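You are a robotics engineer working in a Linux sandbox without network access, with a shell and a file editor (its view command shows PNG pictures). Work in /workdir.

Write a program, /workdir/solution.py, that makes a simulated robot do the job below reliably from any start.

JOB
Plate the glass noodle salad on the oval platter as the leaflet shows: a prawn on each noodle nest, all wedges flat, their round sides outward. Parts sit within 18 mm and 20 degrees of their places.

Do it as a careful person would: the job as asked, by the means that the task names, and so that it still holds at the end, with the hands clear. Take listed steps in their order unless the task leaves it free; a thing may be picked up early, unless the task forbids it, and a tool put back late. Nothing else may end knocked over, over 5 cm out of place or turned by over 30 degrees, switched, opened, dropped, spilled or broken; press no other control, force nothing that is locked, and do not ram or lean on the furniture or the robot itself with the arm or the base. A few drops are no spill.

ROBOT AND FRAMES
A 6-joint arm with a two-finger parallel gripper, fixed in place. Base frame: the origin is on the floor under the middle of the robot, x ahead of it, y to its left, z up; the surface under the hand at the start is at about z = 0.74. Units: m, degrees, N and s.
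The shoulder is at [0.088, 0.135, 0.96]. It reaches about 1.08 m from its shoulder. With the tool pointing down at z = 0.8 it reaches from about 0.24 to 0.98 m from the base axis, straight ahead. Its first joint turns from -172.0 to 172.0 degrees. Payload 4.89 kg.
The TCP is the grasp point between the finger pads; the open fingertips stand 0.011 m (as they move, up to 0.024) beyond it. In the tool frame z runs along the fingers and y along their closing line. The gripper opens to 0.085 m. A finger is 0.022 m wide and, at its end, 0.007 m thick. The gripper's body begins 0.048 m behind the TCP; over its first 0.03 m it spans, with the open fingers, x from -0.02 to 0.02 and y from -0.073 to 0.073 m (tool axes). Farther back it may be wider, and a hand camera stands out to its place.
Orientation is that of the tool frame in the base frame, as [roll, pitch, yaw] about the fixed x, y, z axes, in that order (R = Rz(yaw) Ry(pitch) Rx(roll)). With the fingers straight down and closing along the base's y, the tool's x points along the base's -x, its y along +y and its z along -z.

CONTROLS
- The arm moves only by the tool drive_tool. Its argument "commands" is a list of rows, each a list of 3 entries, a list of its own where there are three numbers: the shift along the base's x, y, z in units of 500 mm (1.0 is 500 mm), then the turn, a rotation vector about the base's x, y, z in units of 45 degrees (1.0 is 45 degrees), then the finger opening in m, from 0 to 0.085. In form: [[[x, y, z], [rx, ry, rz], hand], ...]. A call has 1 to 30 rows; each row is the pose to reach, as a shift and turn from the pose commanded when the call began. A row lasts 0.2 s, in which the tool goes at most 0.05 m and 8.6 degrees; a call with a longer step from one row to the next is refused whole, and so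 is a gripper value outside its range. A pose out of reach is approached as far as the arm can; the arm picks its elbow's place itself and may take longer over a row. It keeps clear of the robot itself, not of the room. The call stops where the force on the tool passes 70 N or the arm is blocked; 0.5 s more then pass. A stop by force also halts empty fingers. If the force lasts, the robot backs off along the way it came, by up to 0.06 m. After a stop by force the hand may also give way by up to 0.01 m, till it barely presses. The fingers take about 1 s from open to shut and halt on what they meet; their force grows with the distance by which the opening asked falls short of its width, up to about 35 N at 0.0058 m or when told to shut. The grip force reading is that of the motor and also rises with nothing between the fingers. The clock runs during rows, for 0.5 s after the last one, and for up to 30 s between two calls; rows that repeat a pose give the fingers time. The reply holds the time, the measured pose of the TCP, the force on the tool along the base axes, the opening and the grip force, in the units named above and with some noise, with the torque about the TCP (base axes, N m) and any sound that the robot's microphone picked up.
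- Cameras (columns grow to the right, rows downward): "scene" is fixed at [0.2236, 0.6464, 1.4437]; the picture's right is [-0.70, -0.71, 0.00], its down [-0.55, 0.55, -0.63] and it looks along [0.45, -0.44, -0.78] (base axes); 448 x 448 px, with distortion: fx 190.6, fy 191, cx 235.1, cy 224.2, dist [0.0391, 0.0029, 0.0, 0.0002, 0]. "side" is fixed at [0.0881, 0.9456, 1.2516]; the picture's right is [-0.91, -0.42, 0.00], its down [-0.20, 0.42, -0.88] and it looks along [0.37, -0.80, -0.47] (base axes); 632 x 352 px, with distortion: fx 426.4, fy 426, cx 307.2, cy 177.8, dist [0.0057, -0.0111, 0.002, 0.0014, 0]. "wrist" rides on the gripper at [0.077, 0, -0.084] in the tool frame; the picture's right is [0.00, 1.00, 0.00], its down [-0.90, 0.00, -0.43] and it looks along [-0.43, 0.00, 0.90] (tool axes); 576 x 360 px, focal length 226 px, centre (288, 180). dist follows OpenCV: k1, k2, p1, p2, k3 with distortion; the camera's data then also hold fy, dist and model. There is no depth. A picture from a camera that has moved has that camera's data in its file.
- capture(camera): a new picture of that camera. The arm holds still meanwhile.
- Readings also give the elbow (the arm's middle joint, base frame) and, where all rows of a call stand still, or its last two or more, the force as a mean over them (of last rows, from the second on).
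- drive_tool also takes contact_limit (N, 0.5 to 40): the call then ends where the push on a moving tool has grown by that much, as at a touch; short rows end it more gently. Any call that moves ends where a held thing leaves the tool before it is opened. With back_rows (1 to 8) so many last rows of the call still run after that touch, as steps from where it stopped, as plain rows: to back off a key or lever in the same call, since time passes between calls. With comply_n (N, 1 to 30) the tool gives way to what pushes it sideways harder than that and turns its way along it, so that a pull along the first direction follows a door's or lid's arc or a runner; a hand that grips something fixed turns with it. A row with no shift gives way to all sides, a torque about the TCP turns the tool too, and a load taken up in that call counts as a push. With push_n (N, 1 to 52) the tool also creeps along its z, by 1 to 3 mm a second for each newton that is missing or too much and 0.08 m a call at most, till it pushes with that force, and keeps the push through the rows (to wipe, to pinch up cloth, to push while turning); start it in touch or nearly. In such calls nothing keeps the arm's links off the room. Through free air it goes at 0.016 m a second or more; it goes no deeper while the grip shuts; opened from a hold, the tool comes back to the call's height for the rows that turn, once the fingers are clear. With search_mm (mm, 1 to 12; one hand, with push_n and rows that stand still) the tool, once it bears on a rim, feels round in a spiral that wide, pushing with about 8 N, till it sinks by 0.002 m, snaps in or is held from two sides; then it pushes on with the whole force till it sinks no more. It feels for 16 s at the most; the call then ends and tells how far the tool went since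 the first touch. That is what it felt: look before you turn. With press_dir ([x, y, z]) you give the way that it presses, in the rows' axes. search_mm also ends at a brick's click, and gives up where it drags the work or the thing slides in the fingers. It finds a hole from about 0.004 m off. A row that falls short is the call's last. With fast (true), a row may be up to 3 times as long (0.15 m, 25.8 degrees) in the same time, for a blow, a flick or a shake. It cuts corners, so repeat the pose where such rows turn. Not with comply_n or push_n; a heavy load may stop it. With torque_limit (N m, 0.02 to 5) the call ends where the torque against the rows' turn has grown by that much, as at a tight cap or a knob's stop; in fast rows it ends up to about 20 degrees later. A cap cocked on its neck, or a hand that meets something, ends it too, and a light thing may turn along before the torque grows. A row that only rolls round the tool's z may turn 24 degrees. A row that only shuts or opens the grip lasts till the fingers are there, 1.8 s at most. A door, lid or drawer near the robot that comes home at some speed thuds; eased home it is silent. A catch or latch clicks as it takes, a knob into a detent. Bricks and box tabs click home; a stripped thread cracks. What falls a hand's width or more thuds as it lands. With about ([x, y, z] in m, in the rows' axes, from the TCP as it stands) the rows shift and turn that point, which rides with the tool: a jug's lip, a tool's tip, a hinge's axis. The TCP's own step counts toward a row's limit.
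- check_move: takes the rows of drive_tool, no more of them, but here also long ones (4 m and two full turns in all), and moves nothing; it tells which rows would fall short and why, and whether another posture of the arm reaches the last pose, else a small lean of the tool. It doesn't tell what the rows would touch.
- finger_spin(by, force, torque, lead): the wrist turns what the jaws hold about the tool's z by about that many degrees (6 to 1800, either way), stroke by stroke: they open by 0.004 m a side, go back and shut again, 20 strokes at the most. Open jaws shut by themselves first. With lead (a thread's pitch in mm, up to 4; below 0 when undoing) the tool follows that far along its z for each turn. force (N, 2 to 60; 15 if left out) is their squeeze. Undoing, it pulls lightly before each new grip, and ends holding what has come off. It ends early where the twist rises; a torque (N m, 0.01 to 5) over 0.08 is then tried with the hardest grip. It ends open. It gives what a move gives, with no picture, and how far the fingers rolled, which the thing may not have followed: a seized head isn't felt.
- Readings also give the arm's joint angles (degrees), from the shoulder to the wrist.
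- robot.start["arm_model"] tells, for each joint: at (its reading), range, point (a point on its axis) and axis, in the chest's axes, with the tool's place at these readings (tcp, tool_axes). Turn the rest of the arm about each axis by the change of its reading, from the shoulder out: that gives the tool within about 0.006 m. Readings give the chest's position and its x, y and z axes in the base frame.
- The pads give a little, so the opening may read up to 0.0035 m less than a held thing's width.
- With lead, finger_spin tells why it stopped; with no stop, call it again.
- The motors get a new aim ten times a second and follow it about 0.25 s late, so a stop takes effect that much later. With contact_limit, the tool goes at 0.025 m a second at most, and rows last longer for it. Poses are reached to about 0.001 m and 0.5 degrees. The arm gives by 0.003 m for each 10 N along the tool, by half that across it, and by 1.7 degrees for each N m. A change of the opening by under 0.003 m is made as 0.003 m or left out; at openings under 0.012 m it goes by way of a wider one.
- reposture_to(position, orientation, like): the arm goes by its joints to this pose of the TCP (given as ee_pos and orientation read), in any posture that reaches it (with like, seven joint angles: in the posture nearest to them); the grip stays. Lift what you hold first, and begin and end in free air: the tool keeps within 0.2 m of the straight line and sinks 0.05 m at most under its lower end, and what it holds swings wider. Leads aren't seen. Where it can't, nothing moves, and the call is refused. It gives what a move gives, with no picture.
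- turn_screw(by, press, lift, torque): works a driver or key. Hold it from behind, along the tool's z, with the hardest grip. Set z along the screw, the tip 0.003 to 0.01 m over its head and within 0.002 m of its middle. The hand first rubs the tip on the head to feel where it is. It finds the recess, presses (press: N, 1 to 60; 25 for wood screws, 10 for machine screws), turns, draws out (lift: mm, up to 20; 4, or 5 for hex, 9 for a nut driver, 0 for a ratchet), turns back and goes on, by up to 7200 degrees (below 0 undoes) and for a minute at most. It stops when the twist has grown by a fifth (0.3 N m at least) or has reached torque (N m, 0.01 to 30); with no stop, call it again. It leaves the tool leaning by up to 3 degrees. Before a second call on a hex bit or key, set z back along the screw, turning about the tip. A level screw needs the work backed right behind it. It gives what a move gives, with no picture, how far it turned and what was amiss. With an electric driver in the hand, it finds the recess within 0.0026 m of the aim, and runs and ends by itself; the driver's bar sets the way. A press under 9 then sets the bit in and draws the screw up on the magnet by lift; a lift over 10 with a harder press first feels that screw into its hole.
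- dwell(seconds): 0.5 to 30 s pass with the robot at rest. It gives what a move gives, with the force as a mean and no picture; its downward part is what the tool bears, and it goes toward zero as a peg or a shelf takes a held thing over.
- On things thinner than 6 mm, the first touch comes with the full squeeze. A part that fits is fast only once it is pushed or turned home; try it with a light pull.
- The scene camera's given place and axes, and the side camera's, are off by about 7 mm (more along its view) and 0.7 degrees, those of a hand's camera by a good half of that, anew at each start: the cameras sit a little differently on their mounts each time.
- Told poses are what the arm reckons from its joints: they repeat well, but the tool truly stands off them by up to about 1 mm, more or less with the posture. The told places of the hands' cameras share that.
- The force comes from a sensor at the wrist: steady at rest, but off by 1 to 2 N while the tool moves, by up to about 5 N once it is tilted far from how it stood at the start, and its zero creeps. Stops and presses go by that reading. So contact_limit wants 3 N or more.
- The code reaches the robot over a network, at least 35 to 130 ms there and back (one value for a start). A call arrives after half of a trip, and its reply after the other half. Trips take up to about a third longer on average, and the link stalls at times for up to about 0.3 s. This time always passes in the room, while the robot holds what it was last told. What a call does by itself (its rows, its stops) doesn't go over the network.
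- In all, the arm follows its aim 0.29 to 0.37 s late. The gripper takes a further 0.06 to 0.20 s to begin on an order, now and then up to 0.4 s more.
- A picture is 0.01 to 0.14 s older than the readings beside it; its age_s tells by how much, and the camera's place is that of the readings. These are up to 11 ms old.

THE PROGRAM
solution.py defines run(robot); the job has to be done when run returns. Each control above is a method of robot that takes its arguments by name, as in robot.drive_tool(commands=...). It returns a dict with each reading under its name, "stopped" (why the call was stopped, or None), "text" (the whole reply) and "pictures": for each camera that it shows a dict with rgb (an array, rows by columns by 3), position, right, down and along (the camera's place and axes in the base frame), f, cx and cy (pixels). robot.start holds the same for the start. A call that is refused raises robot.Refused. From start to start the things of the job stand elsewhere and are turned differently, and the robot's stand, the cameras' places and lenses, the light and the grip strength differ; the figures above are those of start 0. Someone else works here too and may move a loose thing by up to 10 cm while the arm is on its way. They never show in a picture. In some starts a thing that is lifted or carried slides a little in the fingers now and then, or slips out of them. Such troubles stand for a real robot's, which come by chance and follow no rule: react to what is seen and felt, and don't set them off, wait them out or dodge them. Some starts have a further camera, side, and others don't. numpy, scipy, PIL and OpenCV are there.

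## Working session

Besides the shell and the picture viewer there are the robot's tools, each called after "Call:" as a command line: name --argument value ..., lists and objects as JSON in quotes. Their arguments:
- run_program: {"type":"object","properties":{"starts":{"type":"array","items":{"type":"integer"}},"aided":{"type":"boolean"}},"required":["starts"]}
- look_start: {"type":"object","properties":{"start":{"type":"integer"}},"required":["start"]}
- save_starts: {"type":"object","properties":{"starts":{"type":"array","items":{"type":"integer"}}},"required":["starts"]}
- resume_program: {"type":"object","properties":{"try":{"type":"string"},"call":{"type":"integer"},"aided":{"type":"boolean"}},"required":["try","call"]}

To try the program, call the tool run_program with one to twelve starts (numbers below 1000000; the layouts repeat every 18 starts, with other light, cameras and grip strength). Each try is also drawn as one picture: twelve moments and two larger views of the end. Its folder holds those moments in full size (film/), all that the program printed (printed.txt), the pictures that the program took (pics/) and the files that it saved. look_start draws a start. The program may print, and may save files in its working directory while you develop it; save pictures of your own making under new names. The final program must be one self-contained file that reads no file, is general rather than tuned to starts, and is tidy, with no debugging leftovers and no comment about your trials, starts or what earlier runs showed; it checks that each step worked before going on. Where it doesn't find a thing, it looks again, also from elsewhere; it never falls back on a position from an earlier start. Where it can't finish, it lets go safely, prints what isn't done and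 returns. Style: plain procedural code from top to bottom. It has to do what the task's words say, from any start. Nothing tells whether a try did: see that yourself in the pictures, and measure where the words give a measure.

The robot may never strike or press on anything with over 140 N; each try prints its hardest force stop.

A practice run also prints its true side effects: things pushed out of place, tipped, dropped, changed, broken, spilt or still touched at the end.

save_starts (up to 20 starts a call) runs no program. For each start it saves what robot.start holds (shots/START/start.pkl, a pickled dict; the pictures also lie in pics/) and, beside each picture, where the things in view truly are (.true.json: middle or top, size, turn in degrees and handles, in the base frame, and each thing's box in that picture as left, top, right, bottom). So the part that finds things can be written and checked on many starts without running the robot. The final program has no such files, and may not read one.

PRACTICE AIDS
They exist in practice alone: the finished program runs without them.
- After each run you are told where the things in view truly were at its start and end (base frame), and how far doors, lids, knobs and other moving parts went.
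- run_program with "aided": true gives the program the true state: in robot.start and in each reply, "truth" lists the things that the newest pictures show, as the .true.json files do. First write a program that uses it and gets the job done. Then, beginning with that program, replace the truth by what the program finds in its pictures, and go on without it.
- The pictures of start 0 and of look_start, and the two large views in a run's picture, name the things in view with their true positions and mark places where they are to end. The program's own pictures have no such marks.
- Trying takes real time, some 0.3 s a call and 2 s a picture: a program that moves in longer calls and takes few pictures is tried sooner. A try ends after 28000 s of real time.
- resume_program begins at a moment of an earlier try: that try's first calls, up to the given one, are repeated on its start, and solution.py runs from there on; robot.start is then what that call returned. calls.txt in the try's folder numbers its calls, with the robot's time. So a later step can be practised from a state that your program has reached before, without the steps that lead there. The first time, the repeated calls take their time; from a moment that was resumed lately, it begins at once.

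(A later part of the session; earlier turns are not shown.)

View /workdir/pics/b.png

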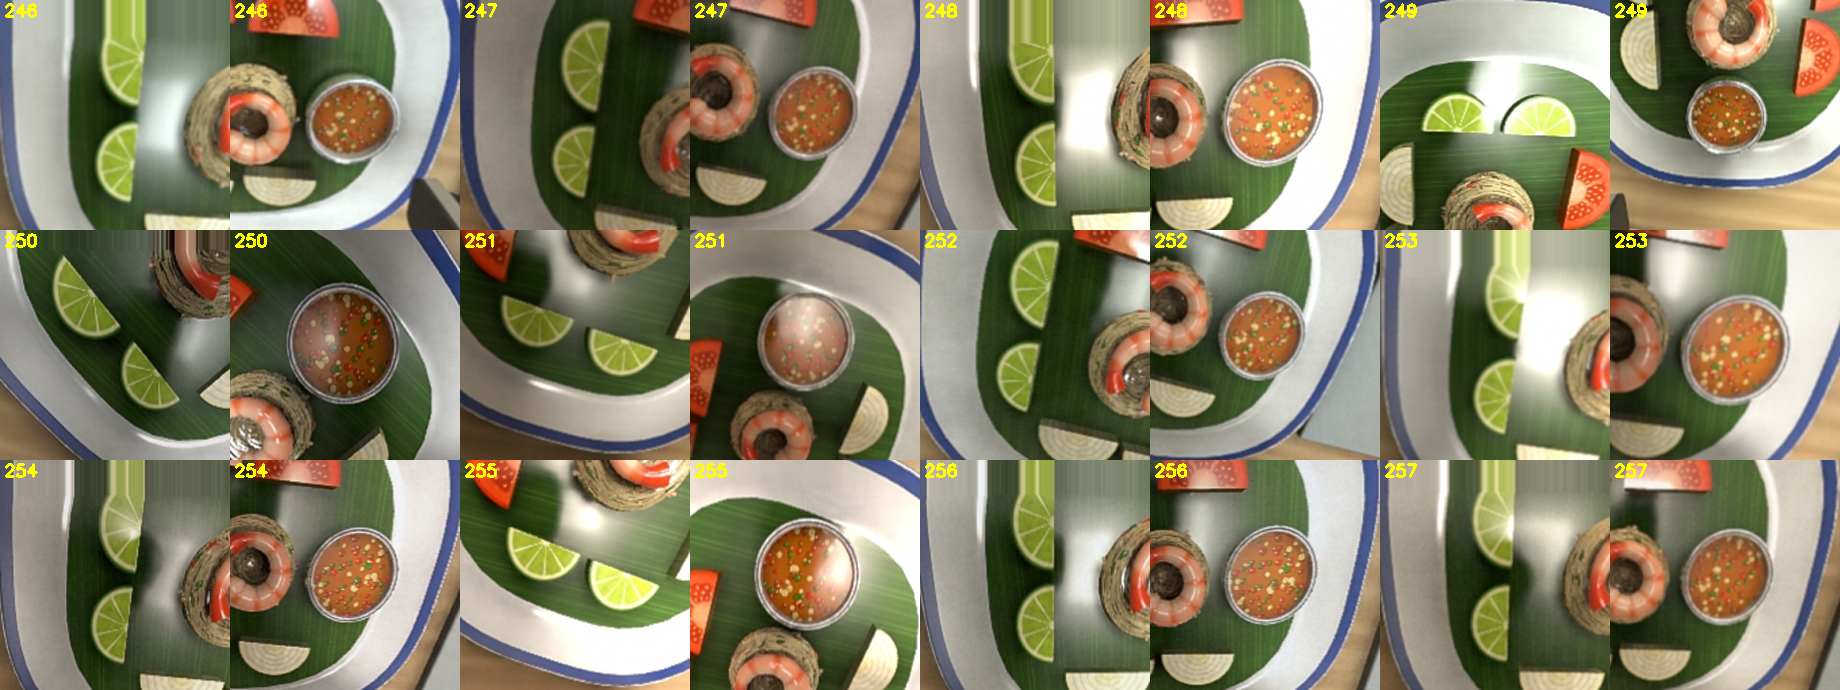

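```bash
cd /workdir && cat > t78.py <<'EOF'
import glob,cv2,numpy as np,sys
def mont(s,a,b,out,cols=6):
    fs=sorted(glob.glob(f'runs/036_start{s}/pics/*_wrist.png'),key=lambda f:int(f.split('/')[-1].split('_')[0]))[a:b]
    ims=[]
    for f in fs:
        im=cv2.resize(cv2.imread(f),None,fx=.55,fy=.55,interpolation=cv2.INTER_AREA); cv2.putText(im,f'{s}:'+f.split('/')[-1].split('_')[0],(4,16),0,.5,(255,255,255),2); ims.append(im)
    while len(ims)%cols: ims.append(ims[0]*0)
    return np.vstack([np.hstack(ims[i:i+cols]) for i in range(0,len(ims),cols)])
cv2.imwrite('pics/c.png',mont(252,19,61,0))
cv2.imwrite('pics/d.png',mont(247,-24,-12,0))
EOF
python3 t78.py
```

```text
(no output)
```

View /workdir/pics/c.png

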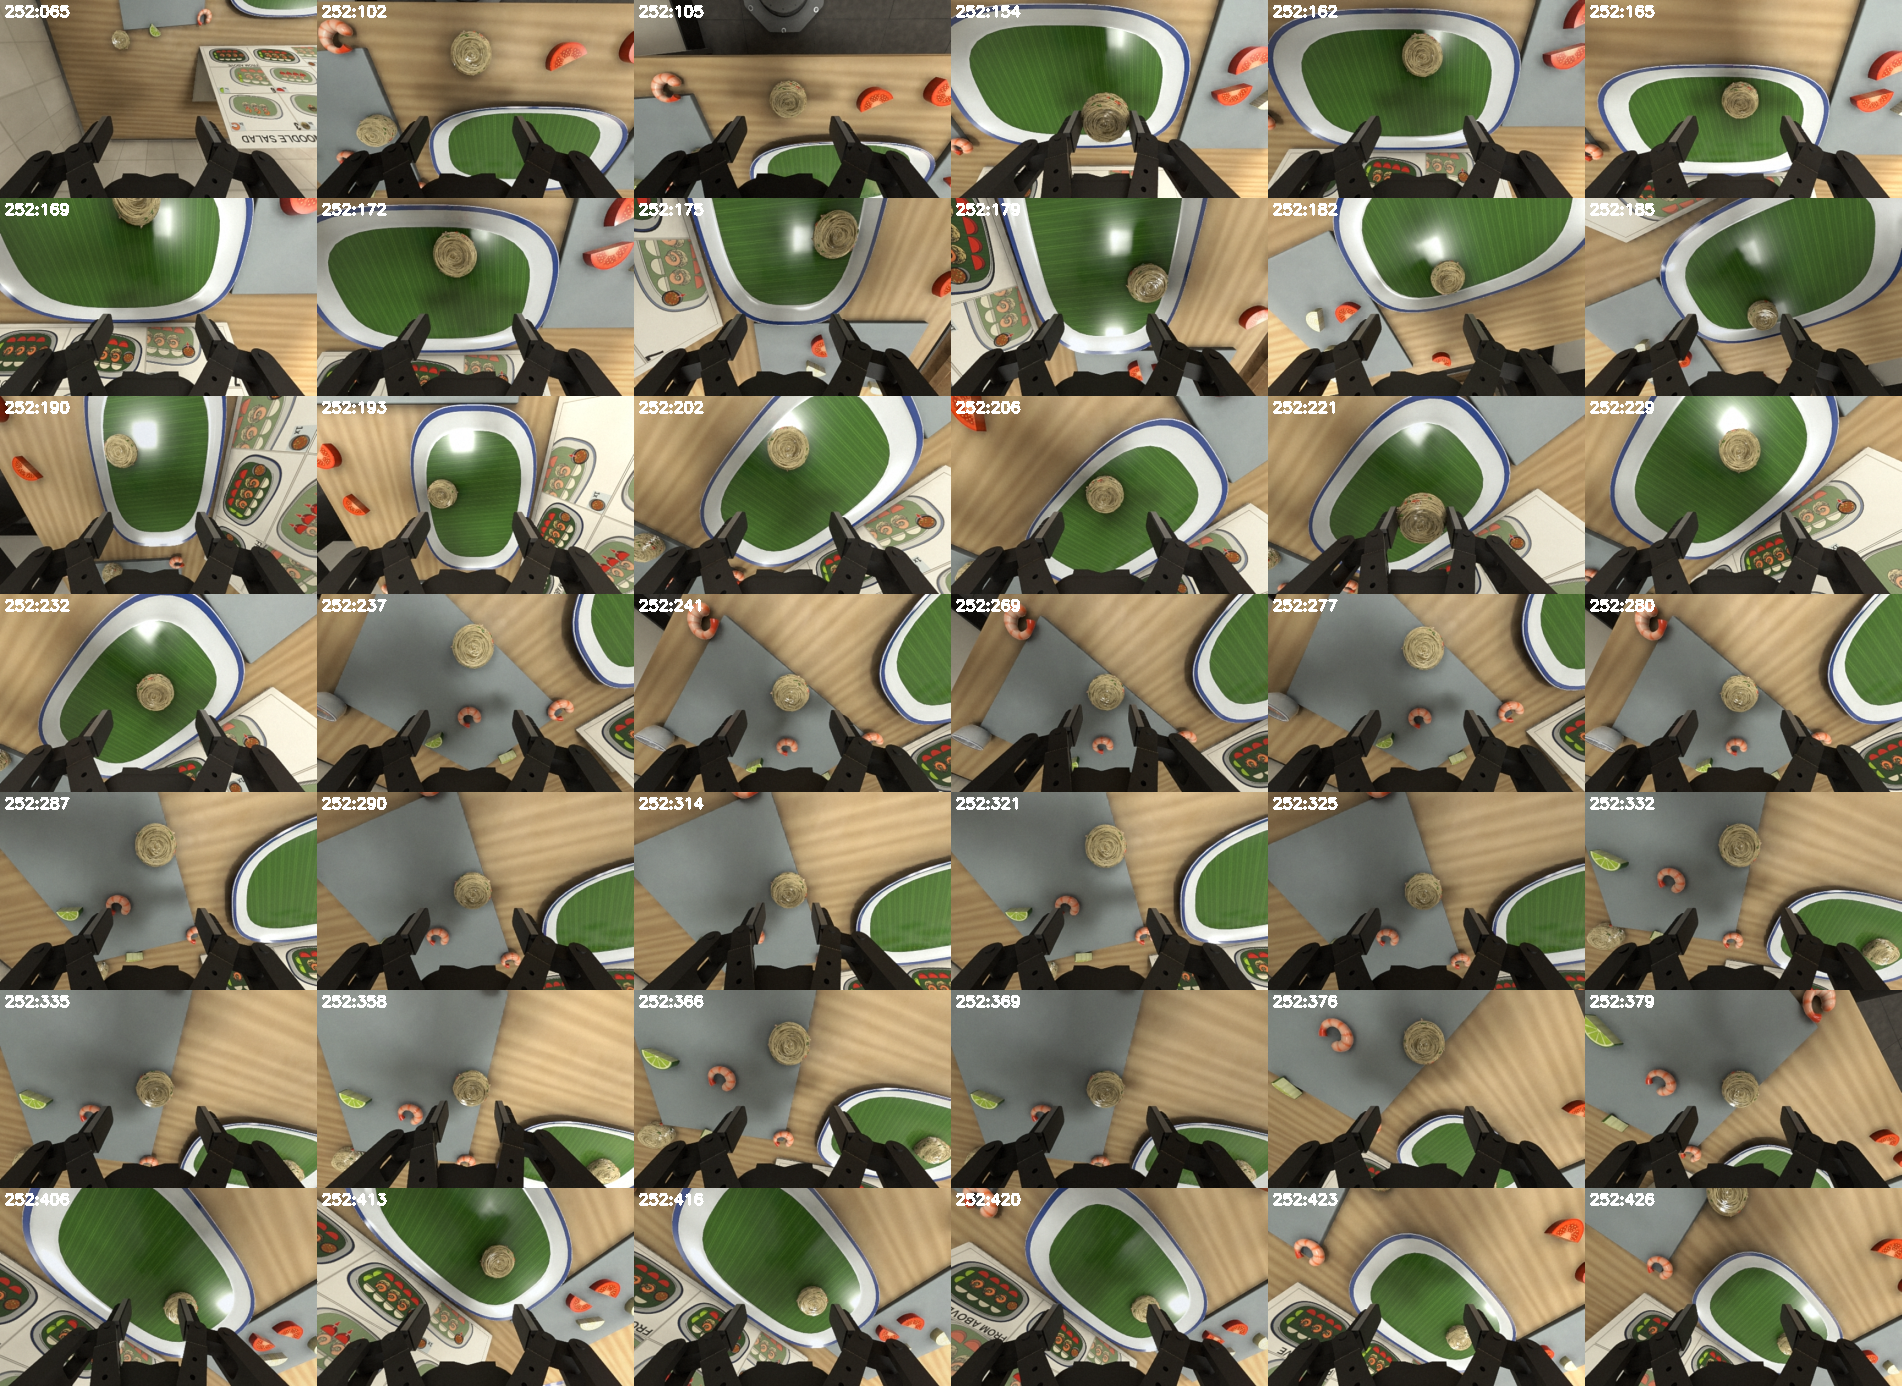

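View /workdir/pics/d.png

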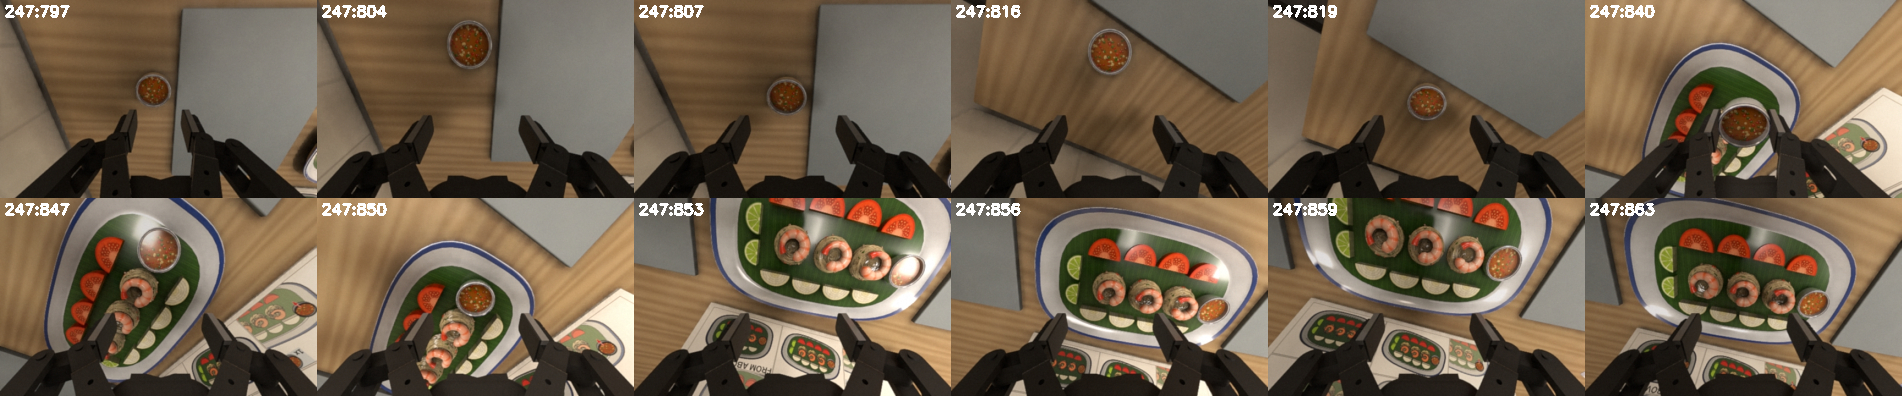

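```bash
cd /workdir && cat >> t78.py <<'EOF'
cv2.imwrite('pics/c.png',mont(252,59,77,0))
EOF
python3 t78.py; cmp solution.py runs/036_start257/solution.py && echo "solution.py is the tested file"; grep -n -E "#" solution.py | grep -v -- "-----" | cut -c1-150
```

```text
solution.py is the tested file
15:# The leaflet's steps in their order: kind, place on the platter (x to the right, y to the far side) and turn.
16:# A wedge's own y points to its round side, a prawn's own x to the gap between its head and its tail.
33:RIM = 1.22  # the platter's outer edge, in sizes of the leaf
39:LEVEL = np.cos(np.radians(45))  # a part whose own z rises less than this has tumbled
123:# Radii and heights of the round parts, from the foot up.
587:LOW = 0.7  # a sighting less sure than this is passed over, and one surer than SURE is not doubted
589:ON_NEST_BONUS = 0.3  # a prawn stands out less against the noodles
590:TUMBLED_BONUS = 0.1  # and a tumbled part is only looked for where one is missed
591:# The outline score from which a part counts as seen.
594:# The usual ways in which a part lies, as tilts about its x, each with its handicap; and its tilts after a fall.
884:CRUISE = 0.066  # fingers and what they hold travel this far over the table, above the plated parts
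885:HIGH = 0.33  # and this far above the leaflet
1102:DIRECT = 0.03  # a look is trusted in full this far round its aim
1358:# For a part that lies flat: the heights over its underside between which the pads bear on it, and those for the tips.
1362:TIPPED = 56  # a standing part that is let go at this lean falls flat
1363:FLIPPED = {"prawn": 110, "nest": 122, "bowl": 122}  # and one that is upside down falls on its other side
1364:# Soft food is dented when the jaws are sent much more than a millimetre under its width, so they close by small steps.
1366:# By kind: the grip force that is enough, and how far under the part's width the jaws are sent at first and at most.
1803:# How far a part may be off its place, in units of 8 mm and 10 degrees: when just set, later on, and at the most.
```

View /workdir/pics/c.png

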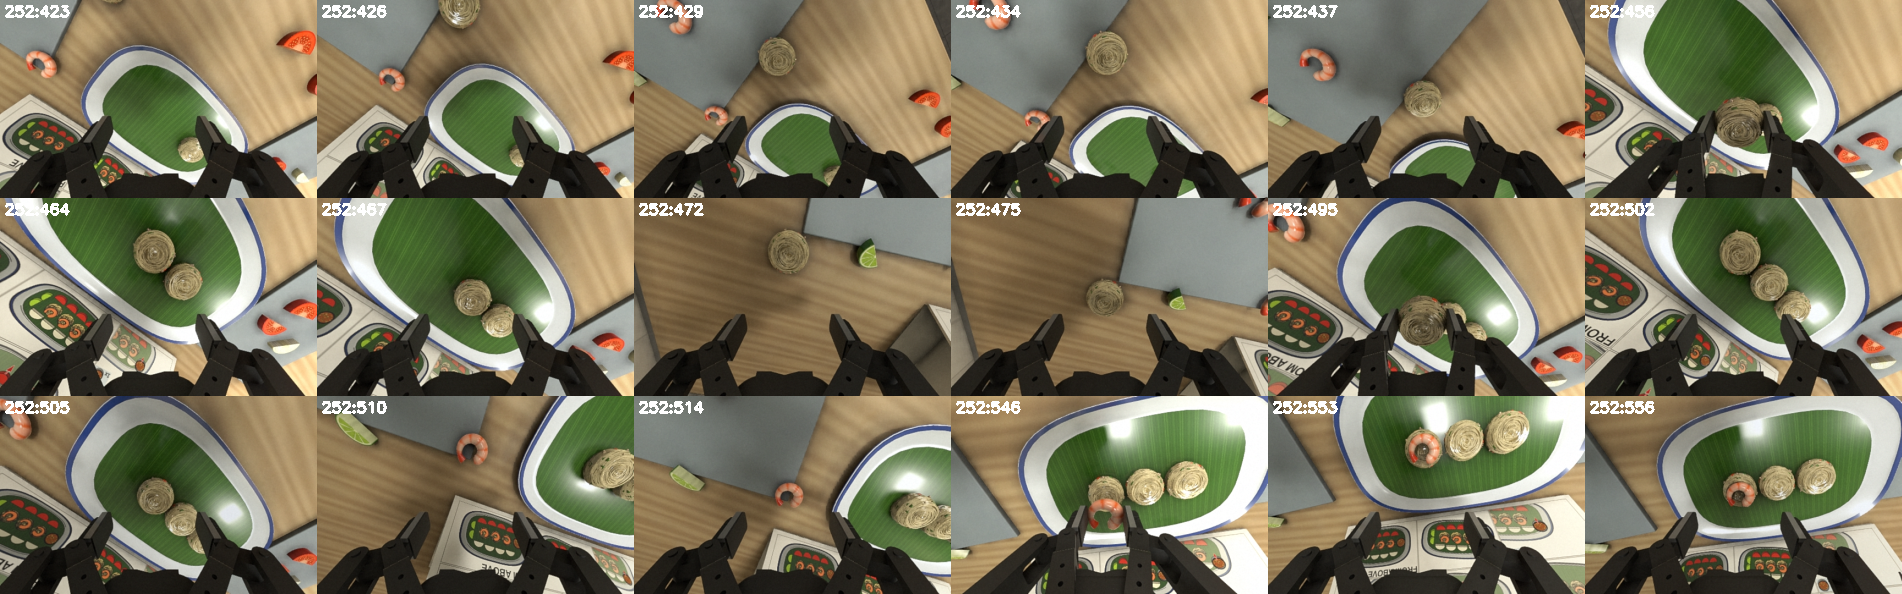

